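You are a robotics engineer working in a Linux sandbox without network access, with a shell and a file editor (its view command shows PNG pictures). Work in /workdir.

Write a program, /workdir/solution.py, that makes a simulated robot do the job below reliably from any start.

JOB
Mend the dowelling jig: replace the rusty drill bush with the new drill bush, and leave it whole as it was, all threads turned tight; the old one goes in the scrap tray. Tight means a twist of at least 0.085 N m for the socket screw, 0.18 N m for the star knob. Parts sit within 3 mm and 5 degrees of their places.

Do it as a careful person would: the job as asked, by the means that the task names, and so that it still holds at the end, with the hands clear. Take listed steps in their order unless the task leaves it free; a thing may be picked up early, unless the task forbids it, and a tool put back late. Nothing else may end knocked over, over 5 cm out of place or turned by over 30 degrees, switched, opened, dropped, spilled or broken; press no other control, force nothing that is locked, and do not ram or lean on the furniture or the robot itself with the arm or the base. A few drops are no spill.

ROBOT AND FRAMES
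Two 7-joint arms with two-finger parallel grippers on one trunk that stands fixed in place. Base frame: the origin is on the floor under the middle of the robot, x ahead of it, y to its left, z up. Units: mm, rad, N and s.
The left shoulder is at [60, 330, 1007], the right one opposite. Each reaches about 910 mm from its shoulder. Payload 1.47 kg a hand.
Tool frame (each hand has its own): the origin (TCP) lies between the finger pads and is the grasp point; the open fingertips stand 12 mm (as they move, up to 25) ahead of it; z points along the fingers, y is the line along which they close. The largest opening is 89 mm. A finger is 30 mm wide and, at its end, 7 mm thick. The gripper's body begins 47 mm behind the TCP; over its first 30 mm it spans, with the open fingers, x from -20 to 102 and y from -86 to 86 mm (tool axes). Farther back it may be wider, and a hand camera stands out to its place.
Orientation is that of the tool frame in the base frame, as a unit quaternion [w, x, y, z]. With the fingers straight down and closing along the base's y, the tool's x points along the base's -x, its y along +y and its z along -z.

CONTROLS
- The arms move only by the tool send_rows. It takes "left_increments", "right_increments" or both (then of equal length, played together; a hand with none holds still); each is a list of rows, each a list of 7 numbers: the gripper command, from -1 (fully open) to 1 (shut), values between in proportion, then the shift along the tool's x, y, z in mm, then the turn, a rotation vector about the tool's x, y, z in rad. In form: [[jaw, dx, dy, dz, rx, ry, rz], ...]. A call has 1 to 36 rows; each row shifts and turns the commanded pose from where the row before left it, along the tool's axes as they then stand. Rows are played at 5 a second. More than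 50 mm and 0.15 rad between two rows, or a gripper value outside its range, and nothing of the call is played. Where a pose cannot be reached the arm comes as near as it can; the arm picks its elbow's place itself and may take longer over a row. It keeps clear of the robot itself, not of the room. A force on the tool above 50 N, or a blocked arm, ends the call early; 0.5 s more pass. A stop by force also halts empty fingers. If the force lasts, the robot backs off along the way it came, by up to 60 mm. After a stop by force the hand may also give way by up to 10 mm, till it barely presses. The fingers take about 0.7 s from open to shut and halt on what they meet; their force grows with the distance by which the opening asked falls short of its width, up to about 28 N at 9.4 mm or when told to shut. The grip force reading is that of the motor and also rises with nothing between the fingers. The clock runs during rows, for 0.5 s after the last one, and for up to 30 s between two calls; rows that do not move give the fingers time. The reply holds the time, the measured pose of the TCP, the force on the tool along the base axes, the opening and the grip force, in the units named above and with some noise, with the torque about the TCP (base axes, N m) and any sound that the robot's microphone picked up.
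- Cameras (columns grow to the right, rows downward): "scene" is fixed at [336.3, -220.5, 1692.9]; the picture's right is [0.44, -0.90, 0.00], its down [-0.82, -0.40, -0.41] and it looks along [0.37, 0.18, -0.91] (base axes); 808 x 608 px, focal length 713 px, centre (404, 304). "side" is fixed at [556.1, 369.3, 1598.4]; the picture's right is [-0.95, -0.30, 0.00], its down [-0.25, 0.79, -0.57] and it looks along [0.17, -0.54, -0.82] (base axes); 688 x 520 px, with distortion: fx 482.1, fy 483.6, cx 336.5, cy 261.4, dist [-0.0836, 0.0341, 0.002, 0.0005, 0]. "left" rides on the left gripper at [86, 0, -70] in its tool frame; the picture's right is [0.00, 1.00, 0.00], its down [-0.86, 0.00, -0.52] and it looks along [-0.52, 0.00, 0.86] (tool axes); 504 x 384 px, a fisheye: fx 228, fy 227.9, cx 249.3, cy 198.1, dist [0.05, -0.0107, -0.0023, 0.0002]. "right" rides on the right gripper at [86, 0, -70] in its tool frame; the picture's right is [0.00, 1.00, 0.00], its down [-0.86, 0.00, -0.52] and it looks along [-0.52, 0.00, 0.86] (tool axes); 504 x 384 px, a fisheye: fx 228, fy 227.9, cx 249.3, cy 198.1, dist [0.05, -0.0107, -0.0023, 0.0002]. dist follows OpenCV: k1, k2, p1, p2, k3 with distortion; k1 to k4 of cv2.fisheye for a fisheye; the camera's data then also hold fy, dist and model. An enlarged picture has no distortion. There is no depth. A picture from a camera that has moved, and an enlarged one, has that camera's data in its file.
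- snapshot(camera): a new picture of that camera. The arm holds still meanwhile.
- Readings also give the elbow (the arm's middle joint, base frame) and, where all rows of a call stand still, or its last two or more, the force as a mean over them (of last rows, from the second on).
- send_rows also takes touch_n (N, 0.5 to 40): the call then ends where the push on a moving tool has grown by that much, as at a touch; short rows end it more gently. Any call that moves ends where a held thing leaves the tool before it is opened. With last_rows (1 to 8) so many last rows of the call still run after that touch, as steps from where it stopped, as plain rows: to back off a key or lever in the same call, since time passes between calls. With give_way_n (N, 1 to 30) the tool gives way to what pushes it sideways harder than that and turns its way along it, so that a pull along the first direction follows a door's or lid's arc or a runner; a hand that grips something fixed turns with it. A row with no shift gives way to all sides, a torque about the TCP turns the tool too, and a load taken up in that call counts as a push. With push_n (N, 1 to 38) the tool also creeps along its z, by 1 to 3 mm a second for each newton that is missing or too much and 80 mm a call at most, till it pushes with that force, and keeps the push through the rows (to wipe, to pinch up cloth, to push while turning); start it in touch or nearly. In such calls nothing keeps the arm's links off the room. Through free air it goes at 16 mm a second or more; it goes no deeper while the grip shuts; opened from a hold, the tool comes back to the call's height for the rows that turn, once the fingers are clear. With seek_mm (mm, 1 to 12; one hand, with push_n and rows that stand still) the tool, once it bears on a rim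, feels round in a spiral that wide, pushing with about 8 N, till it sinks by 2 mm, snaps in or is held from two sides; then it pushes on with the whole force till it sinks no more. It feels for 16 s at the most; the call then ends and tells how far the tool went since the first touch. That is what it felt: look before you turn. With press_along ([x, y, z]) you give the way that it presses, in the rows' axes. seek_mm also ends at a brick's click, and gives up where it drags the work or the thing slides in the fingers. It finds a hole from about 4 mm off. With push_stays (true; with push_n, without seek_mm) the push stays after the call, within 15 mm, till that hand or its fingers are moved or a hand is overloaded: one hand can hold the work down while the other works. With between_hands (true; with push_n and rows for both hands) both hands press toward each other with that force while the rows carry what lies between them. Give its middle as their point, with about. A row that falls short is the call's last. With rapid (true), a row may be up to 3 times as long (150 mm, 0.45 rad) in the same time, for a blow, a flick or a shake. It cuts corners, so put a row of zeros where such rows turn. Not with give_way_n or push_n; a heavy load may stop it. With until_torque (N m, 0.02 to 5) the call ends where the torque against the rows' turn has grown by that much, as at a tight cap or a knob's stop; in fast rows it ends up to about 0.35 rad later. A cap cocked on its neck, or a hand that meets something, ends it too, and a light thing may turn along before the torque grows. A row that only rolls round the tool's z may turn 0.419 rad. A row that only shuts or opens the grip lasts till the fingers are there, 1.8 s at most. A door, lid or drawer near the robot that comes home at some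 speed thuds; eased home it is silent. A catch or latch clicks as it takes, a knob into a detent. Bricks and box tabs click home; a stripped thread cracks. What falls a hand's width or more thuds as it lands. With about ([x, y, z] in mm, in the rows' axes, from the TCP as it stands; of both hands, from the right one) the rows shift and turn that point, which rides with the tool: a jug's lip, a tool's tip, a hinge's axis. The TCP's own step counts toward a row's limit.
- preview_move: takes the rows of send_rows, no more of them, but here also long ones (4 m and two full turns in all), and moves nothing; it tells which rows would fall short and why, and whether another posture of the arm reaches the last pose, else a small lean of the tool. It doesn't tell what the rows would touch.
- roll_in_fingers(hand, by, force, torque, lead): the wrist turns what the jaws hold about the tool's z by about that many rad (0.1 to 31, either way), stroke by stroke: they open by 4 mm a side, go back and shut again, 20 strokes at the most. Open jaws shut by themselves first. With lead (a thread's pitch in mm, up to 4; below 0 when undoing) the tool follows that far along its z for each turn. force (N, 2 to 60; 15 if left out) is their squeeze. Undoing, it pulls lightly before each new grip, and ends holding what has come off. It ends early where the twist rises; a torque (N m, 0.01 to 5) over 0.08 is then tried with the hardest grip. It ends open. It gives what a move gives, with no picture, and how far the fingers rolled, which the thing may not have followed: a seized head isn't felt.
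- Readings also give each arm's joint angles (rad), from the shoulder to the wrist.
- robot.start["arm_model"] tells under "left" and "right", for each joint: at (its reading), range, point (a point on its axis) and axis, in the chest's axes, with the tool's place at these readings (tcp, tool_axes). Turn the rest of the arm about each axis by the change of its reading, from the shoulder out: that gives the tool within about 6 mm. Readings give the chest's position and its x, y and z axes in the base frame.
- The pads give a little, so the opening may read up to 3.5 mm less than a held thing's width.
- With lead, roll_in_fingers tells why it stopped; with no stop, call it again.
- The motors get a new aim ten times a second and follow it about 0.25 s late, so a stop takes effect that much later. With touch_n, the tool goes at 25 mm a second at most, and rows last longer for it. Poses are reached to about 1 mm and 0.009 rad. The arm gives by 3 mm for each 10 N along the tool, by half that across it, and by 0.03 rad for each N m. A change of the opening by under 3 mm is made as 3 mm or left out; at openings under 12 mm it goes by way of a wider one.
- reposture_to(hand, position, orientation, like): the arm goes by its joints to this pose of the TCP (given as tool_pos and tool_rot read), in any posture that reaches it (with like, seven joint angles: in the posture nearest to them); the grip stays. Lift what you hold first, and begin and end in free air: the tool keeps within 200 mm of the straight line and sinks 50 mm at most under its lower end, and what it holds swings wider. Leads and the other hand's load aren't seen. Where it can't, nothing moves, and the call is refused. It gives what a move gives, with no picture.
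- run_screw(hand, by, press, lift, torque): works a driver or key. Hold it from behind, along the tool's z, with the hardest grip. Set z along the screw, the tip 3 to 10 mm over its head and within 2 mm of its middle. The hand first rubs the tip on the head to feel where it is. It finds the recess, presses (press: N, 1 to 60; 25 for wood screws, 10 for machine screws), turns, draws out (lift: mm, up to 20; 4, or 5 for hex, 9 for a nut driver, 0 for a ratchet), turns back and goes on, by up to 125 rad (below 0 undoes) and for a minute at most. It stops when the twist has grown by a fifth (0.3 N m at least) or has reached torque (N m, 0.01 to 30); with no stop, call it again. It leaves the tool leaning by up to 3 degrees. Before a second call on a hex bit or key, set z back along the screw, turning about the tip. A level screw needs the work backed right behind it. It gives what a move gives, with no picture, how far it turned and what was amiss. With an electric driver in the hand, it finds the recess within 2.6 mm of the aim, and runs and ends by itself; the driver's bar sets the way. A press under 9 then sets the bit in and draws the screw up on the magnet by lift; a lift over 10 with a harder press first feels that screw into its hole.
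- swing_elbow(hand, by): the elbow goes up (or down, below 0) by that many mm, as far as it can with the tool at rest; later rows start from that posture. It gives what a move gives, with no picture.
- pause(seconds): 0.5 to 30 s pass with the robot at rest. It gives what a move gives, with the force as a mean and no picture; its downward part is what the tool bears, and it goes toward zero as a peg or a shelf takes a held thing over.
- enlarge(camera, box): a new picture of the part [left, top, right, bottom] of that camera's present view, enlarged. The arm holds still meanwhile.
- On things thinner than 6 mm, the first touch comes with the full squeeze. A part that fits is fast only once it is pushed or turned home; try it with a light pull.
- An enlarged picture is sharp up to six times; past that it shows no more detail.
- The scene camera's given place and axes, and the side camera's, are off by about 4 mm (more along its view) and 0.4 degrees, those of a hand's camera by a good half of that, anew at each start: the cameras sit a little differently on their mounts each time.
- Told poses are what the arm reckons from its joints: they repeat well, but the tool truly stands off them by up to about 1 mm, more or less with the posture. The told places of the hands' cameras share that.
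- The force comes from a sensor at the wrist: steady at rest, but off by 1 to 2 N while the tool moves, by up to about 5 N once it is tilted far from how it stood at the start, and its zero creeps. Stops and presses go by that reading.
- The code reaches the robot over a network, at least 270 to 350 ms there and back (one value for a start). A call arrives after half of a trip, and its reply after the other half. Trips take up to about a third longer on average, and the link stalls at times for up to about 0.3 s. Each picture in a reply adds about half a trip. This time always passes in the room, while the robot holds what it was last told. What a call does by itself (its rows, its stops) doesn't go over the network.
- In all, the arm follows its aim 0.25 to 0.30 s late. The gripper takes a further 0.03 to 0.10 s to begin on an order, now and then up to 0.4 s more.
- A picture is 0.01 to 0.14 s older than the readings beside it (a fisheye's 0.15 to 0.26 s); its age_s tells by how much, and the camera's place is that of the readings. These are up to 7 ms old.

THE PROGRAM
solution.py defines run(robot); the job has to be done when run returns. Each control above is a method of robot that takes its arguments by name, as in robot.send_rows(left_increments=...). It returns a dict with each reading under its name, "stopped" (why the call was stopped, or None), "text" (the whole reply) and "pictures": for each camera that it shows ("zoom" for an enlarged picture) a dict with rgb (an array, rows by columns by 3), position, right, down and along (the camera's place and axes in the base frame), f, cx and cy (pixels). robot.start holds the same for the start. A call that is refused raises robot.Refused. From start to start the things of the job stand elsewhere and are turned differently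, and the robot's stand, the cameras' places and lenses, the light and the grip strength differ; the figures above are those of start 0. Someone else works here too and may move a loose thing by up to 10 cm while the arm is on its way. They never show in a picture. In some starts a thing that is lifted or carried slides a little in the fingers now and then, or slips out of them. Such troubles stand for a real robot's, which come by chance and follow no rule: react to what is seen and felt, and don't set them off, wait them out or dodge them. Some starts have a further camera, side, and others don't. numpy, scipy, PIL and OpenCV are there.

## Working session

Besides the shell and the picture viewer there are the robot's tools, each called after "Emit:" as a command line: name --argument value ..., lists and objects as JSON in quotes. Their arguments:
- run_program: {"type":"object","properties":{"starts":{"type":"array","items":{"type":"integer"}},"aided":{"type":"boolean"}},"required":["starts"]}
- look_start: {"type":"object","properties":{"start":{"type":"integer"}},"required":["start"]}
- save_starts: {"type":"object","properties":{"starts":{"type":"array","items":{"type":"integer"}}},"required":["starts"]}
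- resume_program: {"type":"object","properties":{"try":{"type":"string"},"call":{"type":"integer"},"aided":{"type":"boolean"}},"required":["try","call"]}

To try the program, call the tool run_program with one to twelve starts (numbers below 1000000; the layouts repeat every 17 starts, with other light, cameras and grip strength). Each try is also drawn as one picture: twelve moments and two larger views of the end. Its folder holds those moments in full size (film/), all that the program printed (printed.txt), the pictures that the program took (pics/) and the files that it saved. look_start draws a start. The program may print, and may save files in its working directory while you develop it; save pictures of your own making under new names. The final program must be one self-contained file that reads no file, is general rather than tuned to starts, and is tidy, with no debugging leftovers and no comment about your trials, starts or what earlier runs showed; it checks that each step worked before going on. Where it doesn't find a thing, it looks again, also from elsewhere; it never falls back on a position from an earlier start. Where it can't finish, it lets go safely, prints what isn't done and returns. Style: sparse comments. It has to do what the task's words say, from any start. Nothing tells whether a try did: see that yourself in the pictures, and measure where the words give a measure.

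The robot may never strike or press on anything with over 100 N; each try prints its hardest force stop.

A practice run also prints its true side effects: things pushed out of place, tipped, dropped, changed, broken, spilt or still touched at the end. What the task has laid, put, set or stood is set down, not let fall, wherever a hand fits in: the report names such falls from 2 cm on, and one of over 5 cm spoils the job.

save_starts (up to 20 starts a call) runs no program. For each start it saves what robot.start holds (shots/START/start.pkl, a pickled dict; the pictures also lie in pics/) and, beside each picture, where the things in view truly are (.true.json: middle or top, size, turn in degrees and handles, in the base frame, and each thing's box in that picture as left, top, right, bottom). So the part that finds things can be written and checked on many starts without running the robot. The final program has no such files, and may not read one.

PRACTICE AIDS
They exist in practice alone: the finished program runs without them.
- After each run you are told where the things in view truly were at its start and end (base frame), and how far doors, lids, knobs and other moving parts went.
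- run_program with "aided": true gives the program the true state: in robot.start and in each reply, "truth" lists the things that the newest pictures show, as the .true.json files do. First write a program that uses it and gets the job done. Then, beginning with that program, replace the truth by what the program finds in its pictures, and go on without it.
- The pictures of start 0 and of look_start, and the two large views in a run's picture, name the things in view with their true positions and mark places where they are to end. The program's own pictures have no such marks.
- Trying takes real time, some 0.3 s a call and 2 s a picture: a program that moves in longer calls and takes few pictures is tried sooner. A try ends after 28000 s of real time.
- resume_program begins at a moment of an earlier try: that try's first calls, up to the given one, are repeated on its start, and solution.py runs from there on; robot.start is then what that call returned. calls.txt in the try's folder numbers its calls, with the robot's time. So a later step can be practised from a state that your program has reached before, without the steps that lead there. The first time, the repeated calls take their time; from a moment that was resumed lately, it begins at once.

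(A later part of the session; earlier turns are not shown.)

```bash
cd /workdir && cat src/f_hands.py
```

```text
# ---------------------------------------------------------------- handling things

LEANS = np.radians(np.arange(-180, 180, 10))


class Plan:
    """An arm, its grasp in the part's frame, the part's goal, and by how much the grasp is too shallow."""

    def __init__(self, arm, grip, grasp, goal, shallow):
        self.arm, self.grip, self.grasp, self.goal, self.shallow = arm, grip, grasp, goal, shallow


class Handler(Bench):
    """Finds, takes, carries and puts down."""
    SAFE = MAT + 120    # an empty hand travels above this

    def parking(self, arm):
        return arm.posed(arm.shoulder * [1, 1, 0] + [520, -210 * arm.side, 980])

    def park(self, arm):
        if apart(arm.pose, self.parking(arm)) > 30:
            self.travel(arm, self.parking(arm))

    def leave(self):
        self.park(self.right)
        self.park(self.left)

    def hand(self, arm, opening=0):
        points = hand_points(round(max(arm.width, opening)))
        if arm.held:
            points = np.vstack([points, carry(arm.held.offset, self.figure(arm.held).skin)])
        return points

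    def go(self, arm, goal, opening=0):
        self.park(self.left if arm is self.right else self.right)
        self.travel(arm, goal, 0 if arm.held else opening)

    def travel(self, arm, goal, opening=0):
        """Rise, pass over whatever is in the way and come down; a load is carried low, slowly and by feel."""
        relief, points, start = self.relief(), self.hand(arm, opening), arm.pose
        poses = [start] + arm.between(start, goal, 9, 0.046)
        over = 7 if arm.held else 12
        need = np.array([T[2, 3] + over - relief.clearance(points, T, 12) for T in poses])
        need = np.array([need[max(i - 2, 0):i + 3].max() for i in range(len(need))])
        if not arm.held and norm(goal[:2, 3] - start[:2, 3]) > 30:
            need = np.maximum(need, self.SAFE)
        index = np.arange(len(poses))
        level = np.linspace(start[2, 3], goal[2, 3], len(poses))
        if arm.held:
            level = np.maximum(start[2, 3] - 9 * index, goal[2, 3] - 9 * index[::-1]).clip(level.min())
        heights = np.maximum(level, (need - 9 * abs(index[:, None] - index)).max(1))
        route = [raised(poses[i], heights[i] - poses[i][2, 3]) for i in sorted({*index[::3], index[-1]})]
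        rows = []
        if heights[0] > start[2, 3] + 0.01:
            rows = arm.rows_through(arm.between(start, route[0], 25, 0.1)) + arm.rest_rows()
        if opening:
            arm.set_jaw(opening)
        rows += arm.rows_through(route[1:], route[0])
        if heights[-1] > goal[2, 3] + 0.01:
            rows += arm.rest_rows() + arm.rows_through(arm.between(route[-1], goal, 20, 0.1), route[-1])
        arm.arrive(arm.send(rows, touch_n=8) if arm.held else arm.send(rows), goal)

    def clear_over(self, arm, T):
        """A pose, raised as far as the hand and its load need to be clear of things."""
        return raised(T, max(8 - self.relief().clearance(self.hand(arm), T, 12), 0))

    @staticmethod
    def lookout(point, height, arms, roll=0.0, back=60):
        """An arm, and its pose for a look at a point with the fingers about so far short of it."""
        for short, lean in sorted(grid(spread(-40, 200, 20), (0, 0.36)), key=lambda w: abs(w[0] - back) + 130 * w[1]):
            for arm in arms:
                pos = carry(arm.posed((*point[:2], height), roll), (-short, 0, 0))
                T = arm.posed(pos, roll, unit(lean * arm.outward(pos, -UP) - UP))
                if arm.spare(T) > 15 and norm((pos - arm.shoulder)[:2]) > 470 + 250 * lean:
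                    return arm, T
        return None, None

    def arms_for(self, point):
        near = self.right.spare(self.right.posed((*point[:2], MAT + 150))) > -40
        return [self.right, self.left] if near or point[1] < 0 else [self.left, self.right]

    def see(self, arm, part):
        """Measure a part from where the hand is."""
        part = self.root(part)
        if not (self.measure(arm, part, 8, 0.12) or self.measure(arm, part, 24, 0.3)):
            part.lost = True
            raise Trouble(f'the {part.name} is not where it was')

    def measure(self, arm, part, radius, turn):
        outline = carry(part.pose, self.figure(part).skin)
        view = self.zoom(arm, self.around(outline, radius), part)
        rating, T = self.match(view, part, part.pose, radius, turn, np.eye(6) if part is self.key else FLAT)
        if rating > SURE:
            part.pose = T
        return rating > SURE

    def refine(self, arm, part):
        """A close look at one part of the jig; gives whether it is there."""
        view = self.zoom(arm, self.around(carry(part.pose, part.shape.skin), 6), part)
        ways = FLAT if part.period else SHIFT
        poses = [part.pose]
        if part is self.plate and part.seated:       # loose, it may tip over the edges of the bushes' collars
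            poses = [self.body.pose @ part.seat[1] @ frame(roll=-tip) for tip in (0, 0.05, 0.1)]
        T = max((fit([view], part.shape, T, ways, 2.0) for T in poses), key=lambda T: view.score(part.shape, T))
        if view.score(part.shape, T) > 0.4:
            part.pose = T
            return True
        return False

    def search(self, part):
        """Look for a part near its last place, then farther off and from other sides."""
        part.attach(None)
        part.lost = True
        self.leave()
        self.follow_board()
        middle = np.array([*carry(part.pose, part.shape.skin.mean(0))[:2], MAT])
        tiles = middle + 230 * np.array([(0, -1, 0), (0, 1, 0), (1, 0, 0), (-1, 0, 0), (0, -2, 0)])
        looks = [(middle, source) for source in ('scene', 0.0, 'side', 2.0, -2.0)]
        for centre, source in looks + [(tile, source) for source in ('scene', 0.0) for tile in tiles]:
            if source in self.fixed:
                self.leave()
            elif isinstance(source, str):
                continue
            else:
                source, T = self.lookout(centre, MAT + 230, self.arms_for(centre), source, 0)
                if source is None:
                    continue
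                self.go(source, T, 89)
            view = self.zoom(source, self.around(centre[None], 130), part)
            for rating, T in self.scan(view, part, centre, 130)[:2]:
                if rating > 0.5 and self.confirm(part, T):
                    return
        raise Trouble(f'the {part.name} was not found')

    def confirm(self, part, T):
        """Check a likely pose from close by and aslant, against the other ways the part may lie there."""
        points = carry(T, part.shape.skin)
        middle, floors = points.mean(0), {points[:, 2].min()}
        arm, goal = self.lookout(middle, MAT + 150, self.arms_for(middle), back=0)
        if arm is None:
            return False
        self.go(arm, goal, 89)
        view = self.zoom(arm, self.around(points, 14), part)
        relief = self.relief(part)
        if min(floors) < MAT + 1:
            floors = set(relief.under(self.around(middle[None], 14)).clip(max=MAT))

        def merit(found):
            points = carry(found[1], part.shape.skin)
            return found[0] - 0.1 * (abs(relief.under(points.mean(0), 4) - points[:, 2].min()) > 3)
        poses = [raised(T, floor - points[:, 2].min()) for floor in floors]
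        poses += [part.resting(rest, middle[:2], yaw, floor) for floor in floors for rest in part.rests
                  for yaw in self.yaws(part, rest, 0.8) + yaw_of(T) if len(part.rests) > 1]
        rating, T = max((self.match(view, part, T, 12, 0.4) for T in poses), key=merit)
        if rating > SURE + 0.1:
            part.pose, part.lost = T, False
        return not part.lost

    def find(self, part):
        if self.root(part).lost:
            self.search(self.root(part))

    def inspect(self, arm):
        """Measure how the held part sits in the fingers; it seldom slides along their width."""
        part, point = arm.held, arm.held_grip.point
        if part is self.key and tilt_of(part.pose) < 0.3:
            return self.inspect_key(arm)
        shape, turns = self.figure(part), np.kron(np.eye(2), arm.pose[:3, :3])
        for radius, ways in ((3, turns[:, 1:]), (12, turns[:, 1:]), (12, turns)):
            view = self.zoom(arm, self.around(carry(part.pose, shape.skin), radius + 2), part)
            moves = grid(spread(-radius, radius, radius / 3), spread(-radius, radius, radius / 2) / 40)
            poses = [arm.pose @ twist([0, 0, dz], [0, turn, 0], carry(part.offset, point)) @ part.offset
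                     for dz, turn in moves]
            found = view.sweep(shape, poses, 1 if ways is not turns else radius, radius / 5)[:4]
            poses = [fit([view], shape, T, ways, 1.5, point) for T in [part.pose] + [T for _, T in found]]
            ratings = [view.score(shape, T) - 0.03 * norm(carry(T - part.pose, point)) ** 0.5 for T in poses]
            if max(ratings) > SURE:
                part.pose = poses[np.argmax(ratings)]
                return
        raise Trouble(f'the {part.name} sits badly in the fingers')

    def inspect_key(self, arm):
        """Find the held key's tip; the key pivots between the pads."""
        key, shape = self.key, key_tip_shape()
        for radius in (6, 20):
            view = self.zoom(arm, self.around(carry(key.pose, [(0, 0, -4), (0, 0, 30)]), radius + 3), key)
            pivot = carry(key.pose, arm.held_grip.point)
            poses = [twist([0, 0, 0], arm.pose[:3, 1] * a, pivot) @ key.pose for a in spread(-radius, radius, 4) / 100]
            for _, T in view.sweep(shape, poses, 2.8, 0.4)[:1]:
                T = fit([view], shape, T, SHIFT, 0.8)
                if view.score(shape, T) > SURE:
                    turn = np.cross(unit(key.pose[:3, 3] - pivot), unit(T[:3, 3] - pivot))
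                    key.pose = twist([0, 0, 0], turn, pivot) @ key.pose
                    return
        raise Trouble('the tip of the key is not seen')

    @staticmethod
    def grasps(part, arm, leans, roll, most_cant):
        """(cost, grip, heading, lean) for the ways that a hand can come at a part, best first."""
        found = []
        for rank, grip in enumerate(part.grips):
            for heading, lean in grid(grip.headings, leans):
                T = part.pose @ grip.tool(heading, lean)
                slope, cant = np.arccos(np.clip(-T[2, 2], -1, 1)), abs(T[2, 1])
                if slope < 0.92 and cant < most_cant and arm.reaches(T, 45):
                    cost = 12 * slope + 20 * cant + 3 * rank + abs(arm.roll(T) - roll) + arm.strain(T)
                    found.append((cost, grip, heading, lean))
        return sorted(found, key=lambda f: f[0])

    @staticmethod
    def crowding(grip, T, relief):
        """A cost that grows as things come close to the hand; infinite where it does not fit."""
        cost = np.inf
        for margin in (1, 2, 3, 4):
            if any(relief.clearance(hand_points(width), T, margin) < 0.5 for width in (grip.opening, grip.width)):
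                break
            cost = 2.0 * (4 - margin)
        return cost

    def best_goal(self, arm, grip, grasp, goals, relief, roll=0.0, least=np.inf):
        best = None
        for cost, goal in goals:
            if cost >= least:
                break
            T = goal @ grasp
            cost += 0.5 * abs(arm.roll(T) - roll) + 6 * np.arccos(np.clip(-T[2, 2], -1, 1)) + arm.strain(T)
            if cost < least and T[2, 2] < -0.6 and arm.reaches(T, 30):
                cost += self.crowding(grip, T, relief)
                if cost < least:
                    best, least = goal, cost
        return least, best

    def plan(self, part, goals, arms, leans=(0.0,), roll=0.0, most_cant=0.2):
        """The cheapest arm, grasp and goal with which a part can be taken and put, or None."""
        relief, best, least = self.relief(part), None, np.inf
        for rank, arm in enumerate(arms):
            for cost, grip, heading, lean in self.grasps(part, arm, leans, roll, most_cant):
                cost += 4 * rank
                if cost >= least:
                    break
                depths = spread(min(grip.depth, 3.5), grip.depth, 1)[::-1]
                for depth, aside in grid(depths, [0, 7, -7] if abs(lean) > 0.01 else [0]):
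                    grasp = grip.tool(heading, lean, depth, aside)
                    crowding = self.crowding(grip, part.pose @ grasp, relief)
                    if crowding < np.inf and grip.spans(part.shape, grasp):
                        cost += crowding + min(grip.depth - depth, 4) / 2
                        more, goal = self.best_goal(arm, grip, grasp, goals, relief, roll, least - cost)
                        if goal is not None:
                            best, least = Plan(arm, grip, grasp, goal, grip.depth - depth), cost + more
                        break
        return best

    def spots(self, part, rest=np.eye(4)):
        """Free places for a part that leave room for the larger ones still on the jig."""
        kept = []
        for larger in (self.plate, self.bar):
            if larger is part:
                break
            if larger.seated:
                kept += [(larger.shape, T) for _, T in self.free_places(larger, np.eye(4), kept)[:1]]
        return self.free_places(part, rest, kept) or self.free_places(part, rest, [])

    def free_places(self, part, rest, kept):
        """(cost, pose) of places on the mat in easy reach of the right hand, best first."""
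        relief, here, found = self.relief(part, kept=kept), part.pose, []
        room = relief.room(MAT)
        places = carry(self.board.pose, grid(spread(-150, 150, 10), spread(-310, 310, 10), [0]))
        reach = norm((places - self.right.shoulder)[:, :2], axis=1)
        places = places[(reach > 490) & (reach < 690) & (room[relief.cells(places)] > 20)]
        outward = unit((places - self.right.shoulder)[:, :2])
        near_key = np.maximum(130 - norm((places - self.block.pose[:3, 3])[:, :2], axis=1), 0)
        for turn in np.arange(-12, 12) * PI / 12:
            T = part.resting(rest, np.zeros(2), yaw_of(here) + turn, MAT)
            foot = carry(T, part.shape.skin)[::3] * [1, 1, 0]
            free = room[relief.cells(places[:, None] + foot)].min(0)
            cost = (norm((places - here[:3, 3])[:, :2], axis=1) / 40 + abs(turn) * (part.period > 2)
                    + np.maximum(36 - free, 0) / 2.5 + near_key / 10 + 1e3 * (free < 12))
            cost += 8 * (norm(T[:2, 2]) + outward @ T[:2, 2])       # a lying part points its top at the hand
            found += [(cost[i], frame((*places[i, :2], 0)) @ T) for i in np.argsort(cost)[:12] if cost[i] < 1e3]
        return sorted(found, key=lambda f: f[0])

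    def approach(self, part, choose):
        """Plan, look from over the part, and bring the open fingers round it; gives the plan."""
        for _ in range(3):
            self.find(part)
            plan = choose()
            if plan is None:
                raise Trouble(f'there is no way to take the {part.name}')
            arm, T = plan.arm, part.pose @ plan.grasp
            rise = max(self.SAFE - T[2, 3], 45)
            while rise > 45 and arm.spare(raised(T, rise)) < 8:
                rise -= 5
            self.go(arm, raised(T, rise), max(plan.grip.opening, 60))
            self.see(arm, part)
            if apart(T, part.pose @ plan.grasp) < 10:
                break
        if part is not self.root(part):
            self.refine(arm, part)
        T = part.pose @ plan.grasp
        over = self.clear_of(part, T, 4)
        arm.set_jaw(plan.grip.opening)
        arm.move(over, 20)
        arm.settle(over, within=max(0.7, (plan.grip.opening - plan.grip.width) / 9))
        deeper = min(plan.shallow, 3)
        if arm.feel(T @ frame((0, 0, deeper)), 2.5 if deeper else 4) > deeper + 2.5:
            raise Trouble(f'the fingers met something over the {part.name}')
        return plan

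    def take(self, part, choose):
        plan = self.approach(part, choose)
        plan.arm.shut(part, plan.grip)
        plan.arm.hold(part, plan.grip)
        return plan

    @staticmethod
    def draw_out(arm):
        """Lift the held part straight out of its seat, easing it where it binds."""
        part, top = arm.held, arm.pose[2, 3] + arm.held.travel + 4
        for _ in range(3):
            way = top - arm.pose[2, 3]
            if not arm.send(arm.shift_rows(way * UP, int(way / 4) + 1), touch_n=6):
                return
            side = arm.force * [1, 1, 0]
            arm.send(arm.shift_rows(unit(side) * min(norm(side) / 3, 1)))
        raise Trouble(f'the {part.name} is stuck')

    def put(self, arm, goal):
        """Set the held part down by feel."""
        T = goal @ inv(arm.held.offset)
        self.go(arm, raised(T, 17 if arm.held is self.plate else 8))
        arm.feel(raised(T, -7), 2, 3)
        self.let_go(arm)

    def let_go(self, arm, parent=None):
        part = arm.held
        arm.release(arm.held_grip.opening, parent)
        self.withdraw(arm, part)
        if parent is None:
            self.lay(part)

    def clear_of(self, part, T, gap):
        """A tool pose drawn back along its fingers until their tips are a gap short of the part."""
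        points = carry(inv(T) @ part.pose, self.figure(part).skin)
        return T @ frame((0, 0, points[:, 2].min() - tip_ahead(20) - gap))

    def withdraw(self, arm, part):
        arm.move(self.clear_of(part, arm.pose, 12), 15)

    def lay(self, part):
        """Take a part that was let go to be lying in its nearest rest."""
        T = part.pose
        middle = carry(T, part.shape.skin)
        middle = (middle.min(0) + middle.max(0))[:2] / 2
        rest = max(part.rests, key=lambda R: R[2, 2] * T[2, 2] + norm(R[2, :2]) * norm(T[2, :2]))
        yaw = yaw_of(T) if abs(rest[2, 2]) > 0.9 else np.arctan2(T[1, 2], T[0, 2]) - np.arctan2(rest[1, 2], rest[0, 2])
        part.pose = part.resting(rest, middle, yaw, min(self.relief(part).under(middle), MAT + 4))

    def set_aside(self, arm):
        """Put the held part on a free place, in the rest that suits the grasp best."""
        part = arm.held
        for height, rest in ((height, rest) for height in (0, 6) for rest in part.rests):
            spots = [(cost, raised(T, height)) for cost, T in self.spots(part, rest)]
            _, goal = self.best_goal(arm, arm.held_grip, inv(part.offset), spots, self.relief())
            if goal is not None:
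                return self.put(arm, raised(goal, -height))
        raise Trouble(f'there is no room for the {part.name}')

    def handy(self, part):
        """Whether a part stands upright and clear on the mat, in reach of the right hand."""
        if part.parent is not None or tilt_of(part.pose) > 0.1:
            return False
        clear = self.relief(part).clearance(part.shape.skin, raised(part.pose, 3), 8) > 0
        return clear and self.plan(part, [(0, part.pose)], [self.right]) is not None

    def fetch(self, part):
        """Bring a loose part, however it lies, to stand handy."""
        arms = [self.right, self.left]

        def choose():
            plans = (self.plan(part, self.spots(part, rest), arms, LEANS, most_cant=cant)
                     for cant in (0.2, 0.5) for rest in part.rests[:2])
            return next((plan for plan in plans if plan), None)
        for _ in range(5):
            self.find(part)
            if self.handy(part):
                return
            plan = self.take(part, choose)
            self.put(plan.arm, plan.goal)
        raise Trouble(f'the {part.name} could not be stood up')
```

```bash
cd /workdir && sed -n 1,370p src/g_job.py
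```

```text
# ---------------------------------------------------------------- threads

class Turner:
    """The hand, turning something about an axis through a point of the tool; threads have a pitch of 1 mm."""

    def __init__(self, arm, about, axis=UP):
        self.arm, self.about, self.axis = arm, about, axis
        self.tare()

    def tare(self):
        self.idle = self.arm.force, self.arm.torque

    @property
    def load(self):
        return self.arm.force - self.idle[0]

    @property
    def twist(self):
        """The twist that resists a clockwise turn, in N m."""
        lever = self.arm.pose[:3, :3] @ self.about / 1000
        return (self.arm.torque - self.idle[1] - np.cross(lever, self.load)) @ -self.arm.pose[:3, :3] @ self.axis

    def roll(self, angle, most, lead=1.0, **options):
        """Gives the angle that was turned, and whether the twist stopped it."""
        arm, first = self.arm, self.arm.turn
        stopped = arm.send(arm.roll_rows(angle, self.about, lead * angle / (2 * PI), most, self.axis), **options)
        return arm.turn - first, bool(stopped)

    def tighten(self, torque):
        """Turn on in small steps until the twist, read at rest, is reached; gives whether it was."""
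        for _ in range(40):
            lack = torque - self.twist
            if lack <= 0:
                return True
            step = min(np.clip(1.5 * lack, 0.03, 0.25), self.arm.ROLL + 0.1 - self.arm.turn)
            if step < 0.02:
                break
            self.roll(step, 0.08)
        return False

    def give_way(self, rate):
        """Move with a load from the side, by so many mm for each newton."""
        self.arm.send(self.arm.shift_rows((self.load * [rate, rate, 0]).clip(-1.5, 1.5)))


class Thread(Turner):
    """A knob or screw between the fingers, turned stroke by stroke."""

    def __init__(self, arm, part, grip):
        super().__init__(arm, carry(inv(arm.pose), part.pose[:3, 3]) * [1, 0, 0] * (grip.point[0] != 0))
        self.part, self.grip = part, grip
        self.centre = np.append(part.pose[:2, 3], (part.pose @ grip.tool(0))[2, 3])
        # An off-centre grip keeps the fingers clear of the next bush over this much roll.
        free = 2.0 if grip.point[0] else 2 * PI
        self.ends = {way: np.clip(arm.turn + way * free, -arm.ROLL, arm.ROLL) for way in (-1, 1)}

    def regrip(self, way):
        arm = self.arm
        back = self.ends[-way] - arm.turn
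        if self.part.period:
            back = self.part.period * np.trunc(back / self.part.period)
        arm.set_jaw(self.grip.opening)
        drop = arm.pose[2, 3] - self.centre[2]
        if arm.send(arm.rest_rows() + arm.roll_rows(back, self.about, drop) + arm.rest_rows(2)):
            raise Trouble(f'the fingers met something beside the {self.part.name}')
        self.tare()
        here = carry(arm.pose, self.about)
        miss, tilt = self.centre - here, np.cross(UP, arm.pose[:3, 2])
        if norm(miss) > 0.9 or norm(tilt) > 0.015:
            arm.follow([twist(0.8 * miss, tilt, here) @ arm.pose])
        arm.shut(self.part, self.grip)

    def stroke(self, way, most=0.4, **options):
        """Turn as far as the wrist goes; gives the turns made and whether the twist stopped it."""
        angle, stopped = self.roll(self.ends[way] - self.arm.turn, most, 'push_n' not in options, **options)
        if self.arm.width < self.grip.width - 4:
            raise Trouble(f'the fingers slid off the {self.part.name}')
        return abs(angle) / (2 * PI), stopped

    def is_free(self):
        """Try with a light pull."""
        arm = self.arm
        arm.send(arm.shift_rows(3 * UP, 2) + arm.rest_rows(2))
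        free = self.load[2] > -2
        arm.send(arm.shift_rows(-2.5 * UP if free else -3 * UP))
        return free


class Socket(Turner):
    """The held key over a screw's socket, turned stroke by stroke."""
    OFFSETS = [(0, 0), (0.7, 0), (-0.7, 0), (0, 0.7), (0, -0.7), (1.4, 0), (-1.4, 0)]
    PLAY = 0.26         # of the key in the socket, in rad

    def __init__(self, arm, head):
        super().__init__(arm, arm.held.offset[:3, 3], -arm.held.offset[:3, 2])
        self.head, self.way = np.array(head), 1

    @property
    def depth(self):
        return self.head[2] - carry(self.arm.pose, self.about)[2]

    @property
    def inside(self):
        return 2.4 < self.depth < 5.3

    def hover(self, offset=(0, 0)):
        arm, key = self.arm, self.arm.held
        goal = frame(self.head + 2.5 * UP, yaw_of(key.pose)) @ inv(key.offset)
        arm.settle(goal @ frame((*offset, 0)), self.about)
        self.tare()

    def touch(self):
        """Lower the tip until it bears; gives whether it does."""
        way = 6 - self.depth
        return bool(self.arm.send(self.arm.shift_rows(-way * UP, int(way) + 1), touch_n=2))

    def enter(self, way):
        """Set the key in, with the wrist free to turn that way."""
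        arm = self.arm
        for offset in self.OFFSETS:
            self.leave()
            back = PI / 3 * np.trunc((-way * (arm.ROLL - 0.3) - arm.turn) * 3 / PI)
            if back:
                self.roll(back, 0.145, 0)
            self.hover(offset)
            self.touch()
            self.way = way
            for _ in range(3):
                if not self.inside and self.roll(1.15 * way, 0.09, 0, push_n=4, until_torque=0.04)[1]:
                    self.roll(-0.5 * way * self.PLAY, 0.04, 0, push_n=4)
                if self.depth < 0.8:
                    break
            if self.inside:
                return arm.press(6)
        raise Trouble('the key does not find the socket')

    def leave(self):
        """Take the load off the key and draw it out; it binds while it bears on a flank."""
        arm = self.arm
        if self.depth > -1:
            arm.press()
        for turn in (-0.55, 0.2, -0.4, 0.6, -0.2):
            way = self.depth + 2.5
            if way < 1.5:
                return
            if self.depth > 2:
                self.roll(turn * self.way * self.PLAY, 0.08, 0)
                self.give_way(0.3)
            arm.send(arm.shift_rows(way * UP, int(way) + 1) + arm.rest_rows(2), touch_n=3)
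            if self.load[2] < -2:
                self.touch()
        raise Trouble('the key binds in the socket')


# ---------------------------------------------------------------- the job

class Job(Handler):
    SCREW_TORQUE, KNOB_TORQUE = 0.14, 0.26
    THREAD = 5.0        # a free screw stands this much over a tight one

    def __init__(self, robot):
        super().__init__(robot)
        self.old = self.home = None
        self.turned = {part: 0.0 for part in (self.knob, *self.screws)}
        self.free, self.seized = set(), set()

    def unfold(self):
        for arm in (self.left, self.right):
            arm.unfold(self.parking(arm))
        self.survey()

    def sight(self, arm, part):
        """Learn how a hand's camera sits, from three sides of a still part."""
        views, poses, tools = [], [], []
        self.find(part)
        way = (part.pose[:3, 3] - arm.shoulder) * [1, 1, 0]
        spot = arm.shoulder + unit(way) * np.clip(norm(way), 480, 670)
        for roll in (-2.1, 0.0, 2.1):
            self.go(arm, arm.posed((*spot[:2], MAT + 146), roll), 89)
            view = self.zoom(arm, self.around(carry(part.pose, self.figure(part).skin), 20), part)
            rating, T = self.match(view, part, part.pose, 20, 0.15, LEVEL)
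            if rating < SURE:
                part.lost = True
                raise Trouble(f'the {part.name} is not where it was')
            views, poses, tools = views + [view], poses + [T], tools + [arm.pose]
        T, mend = calibrate(views, tools, self.figure(part), poses)
        if min(view.score(self.figure(part), T) for view in views) < SURE:
            raise Trouble(f'the views of the {part.name} do not agree')
        arm.mend, bias = frame((0, 0, T[2, 3] - MAT)) @ mend @ arm.mend, arm.bias
        arm.learn_mount()
        part.pose = frame(bias - arm.bias) @ raised(T, MAT - T[2, 3])

    def align(self):
        """Learn the right hand's camera on the jig, and the fixed cameras from it."""
        body = self.body
        self.sight(self.right, body)
        self.leave()
        for camera in self.fixed:
            view = self.zoom(camera, self.around(carry(body.pose, body.shape.skin), 45), body)
            rating, T = self.match(view, body, body.pose, 24, 0.04)
            if rating > SURE:
                self.fixed[camera] = body.pose @ inv(T) @ self.fixed[camera]
        self.place_board(self.locate_board()[0])
        self.home = body.pose

    def find(self, part):
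        before = self.body.pose if self.body.lost and self.home is not None else None
        super().find(part)
        if before is not None:
            self.home = self.body.pose @ inv(before) @ self.home

    def level(self):
        """Learn the right hand's true height by a touch on the knob."""
        arm = self.right
        self.arrange()
        self.go(arm, arm.posed(carry(self.knob.pose, (0, 0, 90))), 89)
        self.see(arm, self.body)
        goal = arm.posed(carry(self.knob.pose, (0, 0, 22 + tip_ahead(14))))
        arm.set_jaw(14)
        arm.move(raised(goal, 8), 15)
        if arm.feel(raised(goal, -7), 1.5, 2.5) < 1:
            raise Trouble('the knob was not felt')
        error = goal[2, 3] - arm.pose[2, 3]
        arm.sag, arm.mend = arm.sag + error, frame((0, 0, error)) @ arm.mend
        arm.move(raised(arm.pose, 12))

    def leeway(self, T):
        """By how much the jig, at this pose, lies within the right hand's reach and clear of the key."""
        points = carry(T, [(*at, 0) for at in (*SCREW_SEATS, STUD)])[:, :2]
        reach = norm(points - self.right.shoulder[:2], axis=1)
        handle = carry(self.block.pose, [(0, y, 0) for y in (-30, 0, 30)])[:, :2]
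        return min(692 - reach.max(), reach.min() - 480, norm(points[:, None] - handle, axis=2).min() - 108)

    def slid(self, move):
        """The jig's pose after a move (x, y, turn)."""
        return twist((*move[:2], 0), move[2] * UP, self.body.pose[:3, 3]) @ self.body.pose

    def move_to(self, T):
        return np.array([*(T - self.body.pose)[:2, 3], wrap(yaw_of(T) - yaw_of(self.body.pose))])

    def drag(self, moves, gap):
        """Slide the jig by the first of the moves whose way is clear."""
        body = self.body

        def choose():
            relief = self.relief(body)
            room, foot = relief.room(MAT), body.shape.skin[body.shape.skin[:, 2] < 1]

            def free(move):
                return room[relief.cells(carry(self.slid(move), foot))].min()
            now = free(np.zeros(3))
            clear = (move for move in moves() if all(free(move * k) >= min(gap, now + 2 * k * gap - 1)
                                                     for k in np.linspace(1, 0.125, 8)))
            goals = [(0.3 * i, self.slid(move)) for i, move in zip(range(40), clear)]
            return self.plan(body, goals, [self.right, self.left])
        plan = self.take(body, choose)
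        arm, move = plan.arm, self.move_to(plan.goal)
        route = [raised(self.slid(move * k), 0.6) @ inv(body.offset)
                 for k in spread(0, 1, 5 / norm(move * [1, 1, 100]))[1:]]
        stopped = arm.send(arm.rows_through(route) + arm.rest_rows(3), touch_n=13)
        self.let_go(arm)
        self.see(arm, body)
        if stopped:
            self.leave()
            self.follow_board()
            raise Trouble('the jig does not slide freely')

    def arrange(self):
        """Have the jig where the right hand can work on it."""
        def moves():
            moves = grid(spread(-140, 140, 10), spread(-140, 140, 10), spread(-0.4, 0.4, 0.2))
            for move in moves[np.argsort(norm(moves * [1, 1, 80], axis=1))]:
                if self.leeway(self.slid(move)) > 10:
                    yield move
        self.find(self.body)
        if self.leeway(self.body.pose) < 0:
            self.drag(moves, 10)

    def return_jig(self):
        self.find(self.body)
        if norm(self.move_to(self.home) * [1, 1, 100]) > 25:
            self.drag(lambda: (self.move_to(self.home) * k for k in np.arange(10, 3, -1) / 10), 3)

    def thread(self, part, way):
        """Bring the fingers round a knob or screw of the jig."""
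        self.arrange()
        roll = -2.4 * way if part.period else 0.0
        plan = self.approach(part, lambda: self.plan(part, [(0, part.pose)], [self.right], roll=roll))
        return Thread(self.right, part, plan.grip)

    def undo(self, part):
        """Turn a knob or screw until a pull finds it free; the fingers stay shut on it."""
        thread = self.thread(part, -1)
        for _ in range(15):
            thread.regrip(-1)
            self.turned[part] += thread.stroke(-1)[0]
            if self.turned[part] > 4.5 and thread.is_free():
                self.free.add(part)
                return thread
        self.seized.add(part)
        raise Trouble(f'the {part.name} does not come free')

    def hang_screws(self, height):
        for screw in self.screws:
            if screw.seated:
                screw.offset = raised(screw.seat[1], height)

    def remove_knob(self):
        if self.knob.seated:
            thread = self.undo(self.knob)
            arm, knob = self.right, self.knob
            rise = np.clip(arm.pose[2, 3] - thread.centre[2], 0, 2)
            knob.pose = frame((*arm.pose[:2, 3], knob.pose[2, 3] + knob.travel + rise / 2), yaw_of(arm.pose))
            arm.hold(knob, thread.grip)
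            arm.move(raised(arm.pose, 12))
            self.see(arm, self.body)
            self.set_aside(arm)
        self.fetch(self.knob)

    def lift_off(self, part):
        if part.seated:
            self.arrange()
            plan = self.take(part, lambda: self.plan(part, self.spots(part), [self.right]))
            arm = plan.arm
            if tilt_of(part.pose) > 0.02:
                arm.move(frame(part.pose[:3, 3] + 0.5 * UP, yaw_of(part.pose)) @ inv(part.offset))
            self.draw_out(arm)
            if part is self.plate:
                self.hang_screws(0)
            try:
                self.put(arm, plan.goal)
            finally:
                if part is self.plate:
                    self.hang_screws(10)
        self.fetch(part)

    def free_screws(self):
        for screw in self.screws:
            if screw in self.seized:
                self.crack(screw)
            if screw not in self.free:
                self.return_key()
                thread = self.undo(screw)
                screw.offset = raised(screw.seat[1], self.THREAD)
                self.right.release(thread.grip.opening)
                self.withdraw(self.right, screw)

    def pick_rusty(self):
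        self.arrange()
        for roll in (0.0, 2.0, -2.0):
            arm, T = self.lookout(self.body.pose[:3, 3], MAT + 140, [self.right], roll)
            if arm is None:
                continue
            self.go(arm, T, 89)
            self.see(arm, self.body)
            view = self.zoom(arm, self.around(carry(self.body.pose, self.body.shape.skin), 5), *self.bushes)
            shares = [view.colour_share(bush.shape, bush.pose, is_brown) for bush in self.bushes]
            if max(shares) > 0.2 + sorted(shares)[1]:
                self.old = self.bushes[np.argmax(shares)]
                self.old.name, self.new.seat = 'rusty bush', self.old.seat
                return
        raise Trouble('no bush looks rusty')

    def scrapped(self):
        self.find(self.old)
        middle = carry(inv(self.tray.pose) @ self.old.pose, (0, 0, 20))
        return self.old.parent is None and (abs(middle) < [38, 50, 35]).all()
```

```bash
cd /workdir && sed -n 370,710p src/g_job.py
```

```text
    def scrap(self):
        old, tray = self.old, self.tray

        def choose():
            places = grid([-14, 0, 14], [-20, 0, 20], [4])
            goals = [(norm(at[:2]) / 20, tray.pose @ frame(at, yaw)) for at in places for yaw in np.arange(24) * PI / 12]
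            return self.plan(old, sorted(goals, key=lambda f: f[0]), [self.right], LEANS)
        self.find(tray)
        if self.scrapped():
            return
        if old.seated:
            self.arrange()
        elif choose() is None:
            self.fetch(old)
        seated = old.seated
        plan = self.take(old, choose)
        arm, place = plan.arm, inv(tray.pose) @ plan.goal
        if seated:
            self.draw_out(arm)
        self.go(arm, raised(plan.goal @ inv(old.offset), 24))
        self.see(arm, tray)
        self.put(arm, tray.pose @ place)
        self.see(arm, old)
        if not self.scrapped():
            raise Trouble('the rusty bush is not in the tray')

    def seats(self, part):
        parent, offset = part.seat
        yaws = [0] if part.period > 2 else np.arange(24) * PI / 12
        return [(0, parent.pose @ offset @ frame(yaw=yaw)) for yaw in yaws]

    def bring(self, part, roll=0.0):
        """Take a loose part so that it can be put in its seat."""
        def choose():
            return self.plan(part, self.seats(part), [self.right], LEANS, roll)
        self.find(part)
        if choose() is None:
            self.fetch(part)
        return self.take(part, choose).goal

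    def aim(self, arm, parent, place, height, short=0.0):
        """Look at the held part and at what takes it, then bring it to a height over its place there."""
        def tool(height):
            return raised(parent.pose @ place, height) @ inv(arm.held.offset)
        hover = tool(height + 12)
        steps = ((-70, 0, 0), (0, 60, 0), (0, -60, 0), (0, 0, 0)) if arm.held is self.plate else ((-25, 0, 0), (0, 0, 0))
        looks = [frame(hover[:3, :3] @ step * [1, 1, 0]) @ hover for step in steps]
        looks = [self.clear_over(arm, T) for T in looks]
        self.go(arm, next((T for T in looks if arm.spare(T) > 8), looks[-1]))
        self.see(arm, parent)
        self.inspect(arm)
        goal = tool(height) @ frame((-short, 0, 0))
        self.travel(arm, self.clear_over(arm, goal))
        arm.settle(raised(goal, (arm.pose - goal)[2, 3]), arm.held.offset[:3, 3], 0.7)
        if arm.feel(goal, 3) > 2:
            raise Trouble(f'the {arm.held.name} met something over its place')
        return tool

    def insert(self, arm, goal, short=0.0):
        """Slide the held part into its seat, to so much short of home."""
        part, parent = arm.held, arm.held.seat[0]
        place = inv(parent.pose) @ goal
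        for _ in range(3):
            tool = self.aim(arm, parent, place, part.travel + 3)
            height = part.travel + 3
            for dx, dy in ((0, 0), (1, 0), (-1, 0), (0, 1), (0, -1)):
                arm.settle(tool(height) @ frame((dx, dy, 0)), part.offset[:3, 3])
                way = arm.pose[2, 3] - tool(short - 3)[2, 3]
                arm.send(arm.shift_rows(-way * UP, int(way / 2.5) + 1), touch_n=4 if short else 8)
                if arm.pose[2, 3] < tool(short + 3)[2, 3]:
                    return
                height = arm.pose[2, 3] - tool(0)[2, 3] + 2
                arm.move(tool(height))
            arm.move(tool(part.travel + 10), 6)
        raise Trouble(f'the {part.name} does not go in')

    def seat(self, arm, goal, short=0.0):
        part = arm.held
        self.insert(arm, goal, short)
        self.let_go(arm, part.seat[0])
        part.offset = raised(part.seat[1], short)

    def check_seated(self, part):
        """Look from above whether a part sits in its place."""
        arm, expected = self.right, part.pose
        for roll in (arm.turn, 0.0, 2.0):
            _, T = self.lookout(expected[:3, 3], max(MAT + 140, expected[2, 3] + part.shape.skin[:, 2].max() + 50),
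                                [arm], roll)
            if T is None:
                continue
            self.go(arm, T, 89)
            self.see(arm, part)
            expected = part.pose
            if part is self.key or self.refine(arm, part) and apart(part.pose, expected) < 3 + (part in self.screws):
                part.pose = expected
                return
            part.pose = expected
        part.attach(None)
        part.lost = True
        raise Trouble(f'the {part.name} is not in its place')

    def install(self, part, short=0.0):
        if not part.seated:
            self.arrange()
            goal = self.bring(part)
            if part is self.plate:
                self.hang_screws(0)
            try:
                self.seat(self.right, goal, short)
            finally:
                if part is self.plate:
                    self.hang_screws(self.THREAD if part.seated else 10)
        self.check_seated(part)

    def start_screws(self):
        """Run both screws most of the way down; one alone would lever the plate up."""
        for screw in self.screws:
            if screw in self.free:
                self.install(screw, self.THREAD)
                thread, turns = self.thread(screw, 1), 0.0
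                for _ in range(12):
                    thread.regrip(1)
                    turned = thread.stroke(1, until_torque=0.05)[0]
                    if turns or not thread.is_free():
                        turns += turned
                        thread.centre[2] -= turned
                    if turns > 4:
                        break
                self.right.release(thread.grip.opening)
                self.withdraw(self.right, screw)
                if turns < 3:
                    raise Trouble('a screw does not run down')
                screw.offset = raised(screw.seat[1], self.THREAD + 0.5 - turns)
                self.free.discard(screw)

    def snug(self, screw, back=0.0):
        """Turn a screw with the fingers until it bears on the plate, then back by an angle."""
        thread = self.thread(screw, 1)
        thread.centre[2] -= max((screw.offset - screw.seat[1])[2, 3] - 0.4, 0)
        for _ in range(6):
            thread.regrip(1)
            if thread.stroke(1, 0.2, until_torque=0.04)[1]:
                thread.roll(0.1, 0.05)
                if thread.twist > 0.03:
                    break
        if back:
            thread.regrip(-1)
            thread.roll(-back, 0.4)
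        screw.offset = screw.seat[1]
        self.right.release(thread.grip.opening)
        self.withdraw(self.right, screw)

    def take_key(self):
        arm, key = self.right, self.key
        if arm.held is key:
            return
        if not key.seated:
            self.return_key()
        self.take(key, lambda: self.plan(key, [(0, key.pose)], [arm]))
        key.pose = raised(key.pose, (self.block.pose @ key.seat[1] - key.pose)[2, 3])
        self.draw_out(arm)

    def return_key(self):
        arm, key = self.right, self.key
        if not key.seated:
            if arm.held is key:
                goal = self.best_goal(arm, arm.held_grip, inv(key.offset), self.seats(key), self.relief())[1]
                goal = self.seats(key)[0][1] @ frame(yaw=PI) if goal is None else goal
            else:
                goal = self.bring(key)
            self.seat(arm, goal)
            self.check_seated(key)

    def socket(self, screw, way):
        """Set the key in a screw, with the wrist free to turn that way."""
        arm, key = self.right, self.key
        if not arm.held:
            self.arrange()
        self.take_key()
        yaw = yaw_of(arm.posed(screw.pose[:3, 3] + 130 * UP, -1.9 * way) @ key.offset)
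        self.aim(arm, self.body, inv(self.body.pose) @ frame(carry(screw.pose, (0, 0, 26)), yaw), 8, 8)
        if not self.refine(arm, screw):
            raise Trouble('the head of a screw is not seen')
        head = carry(screw.pose, (0, 0, 26))
        # The head's rim tells how far the tip stands out, and with that where the camera has it.
        socket = Socket(arm, head)
        socket.hover((0, 4.2))
        if not socket.touch() or socket.depth > 3:
            raise Trouble('the key does not touch the head')
        key.pose = raised(key.pose, socket.depth)
        arm.send(arm.shift_rows(3.5 * UP, 2))
        self.inspect(arm)
        socket = Socket(arm, head)
        socket.enter(way)
        return socket

    def crack(self, screw):
        """Loosen with the key a screw that the fingers could not turn."""
        socket = self.socket(screw, -1)
        socket.roll(-min(socket.arm.turn + socket.arm.ROLL, 3), 0.09)
        socket.leave()
        self.seized.discard(screw)
        self.turned[screw] = 0.5

    def tighten(self, screw):
        for _ in range(4):
            socket = self.socket(screw, 1)
            tight = socket.tighten(self.SCREW_TORQUE)
            socket.leave()
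            if tight:
                return
        raise Trouble('a screw does not get tight')

    def start_knob(self):
        """Set the knob on the stud and turn it until a pull finds it held."""
        arm, knob = self.right, self.knob
        self.arrange()
        goal = self.bring(knob, -2.5)
        for _ in range(4):
            idle = arm.force, arm.torque
            self.insert(arm, goal, knob.travel)
            thread = Thread(arm, knob, arm.held_grip)
            thread.idle = idle
            thread.stroke(1, push_n=3, until_torque=0.1)
            arm.press()
            if not thread.is_free():
                arm.forget(self.body)
                knob.pose = frame((self.body.pose @ knob.seat[1])[:3, 3], yaw_of(knob.pose))
                thread.centre[2] = (knob.pose @ thread.grip.tool(0))[2, 3] + 1
                return thread
            arm.move(raised(arm.pose, 6))
        raise Trouble('the knob does not take the thread')

    def fit_knob(self):
        arm, knob = self.right, self.knob
        thread = self.thread(knob, 1) if knob.seated else self.start_knob()
        for _ in range(14):
            thread.regrip(1)
            if thread.stroke(1, until_torque=0.08)[1]:
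                if arm.turn > 1.5:
                    thread.regrip(1)
                arm.press(14)       # or the jig would turn along
                thread.give_way(0.16)
                tight = thread.tighten(self.KNOB_TORQUE)
                arm.press()
                if tight:
                    break
        else:
            raise Trouble('the knob does not get tight')
        knob.pose = frame(knob.pose[:3, 3], yaw_of(arm.pose))
        arm.release(thread.grip.opening)
        self.withdraw(arm, knob)
        self.check_seated(knob)

    def recover(self):
        """Empty both hands and lift them clear."""
        for arm in (self.right, self.left):
            part = arm.held
            if part is self.body:
                self.let_go(arm)
            elif part:
                if self.clear_over(arm, arm.pose)[2, 3] > arm.pose[2, 3]:
                    self.draw_out(arm)
                self.inspect(arm)
                self.find(self.body)
                if part is self.key:
                    self.return_key()
                else:
                    self.set_aside(arm)
            elif arm.pose[2, 3] < self.SAFE:
                arm.release(arm.width + 6 * (arm.jaw > 0.99))
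                arm.move(raised(arm.pose, 40), 10)

    def unload(self):
        """Set down, right where it is, whatever a hand still holds."""
        for arm in (self.right, self.left):
            part = arm.held
            if part:
                arm.feel(raised(arm.pose, BENCH - arm.pose[2, 3]), 4)
                part.lost = True
                self.let_go(arm)

    def steps(self):
        first, second = self.screws
        return [('look over the bench', self.unfold),
                ('measure the jig', self.align),
                ('measure the left of the board', lambda: self.sight(self.left, self.holder)),
                ('find the new bush', lambda: self.find(self.new)),
                ('feel the height of the jig', self.level),
                ('fetch the new bush', lambda: self.fetch(self.new)),
                ('take the knob off', self.remove_knob),
                ('take the stop bar off', lambda: self.lift_off(self.bar)),
                ('undo the screws', self.free_screws),
                ('take the keeper plate off', lambda: self.lift_off(self.plate)),
                ('tell the rusty bush', self.pick_rusty),
                ('scrap the rusty bush', self.scrap),
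                ('fit the new bush', lambda: self.install(self.new)),
                ('fit the keeper plate', lambda: self.install(self.plate)),
                ('run the screws down', self.start_screws),
                ('level the plate', lambda: self.snug(second, 2.8)),
                ('turn the first screw home', lambda: self.snug(first)),
                ('turn the second screw home', lambda: self.snug(second)),
                ('tighten the first screw', lambda: self.tighten(first)),
                ('tighten the second screw', lambda: self.tighten(second)),
                ('put the key back', self.return_key),
                ('fit the stop bar', lambda: self.install(self.bar)),
                ('fit and tighten the knob', self.fit_knob),
                ('slide the jig back', self.return_jig),
                ('take the hands away', self.leave)]

    @staticmethod
    def attempt(step, tries, mend=lambda: None):
        for _ in range(tries):
            try:
                step()
                return True
            except Trouble as why:
                print(f'  {why}')
            mend()
        return False

    def make_safe(self):
        if not self.attempt(self.recover, 3):
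            self.attempt(self.unload, 2)

    def work(self):
        steps = self.steps()
        for i, (name, step) in enumerate(steps):
            print(name)
            if not self.attempt(step, 5, self.make_safe):
                print('Not done: ' + ', '.join(name for name, _ in steps[i:]) + '.')
                self.attempt(self.leave, 1)
                return
        print('The jig is mended.')


def run(robot):
    Job(robot).work()
```

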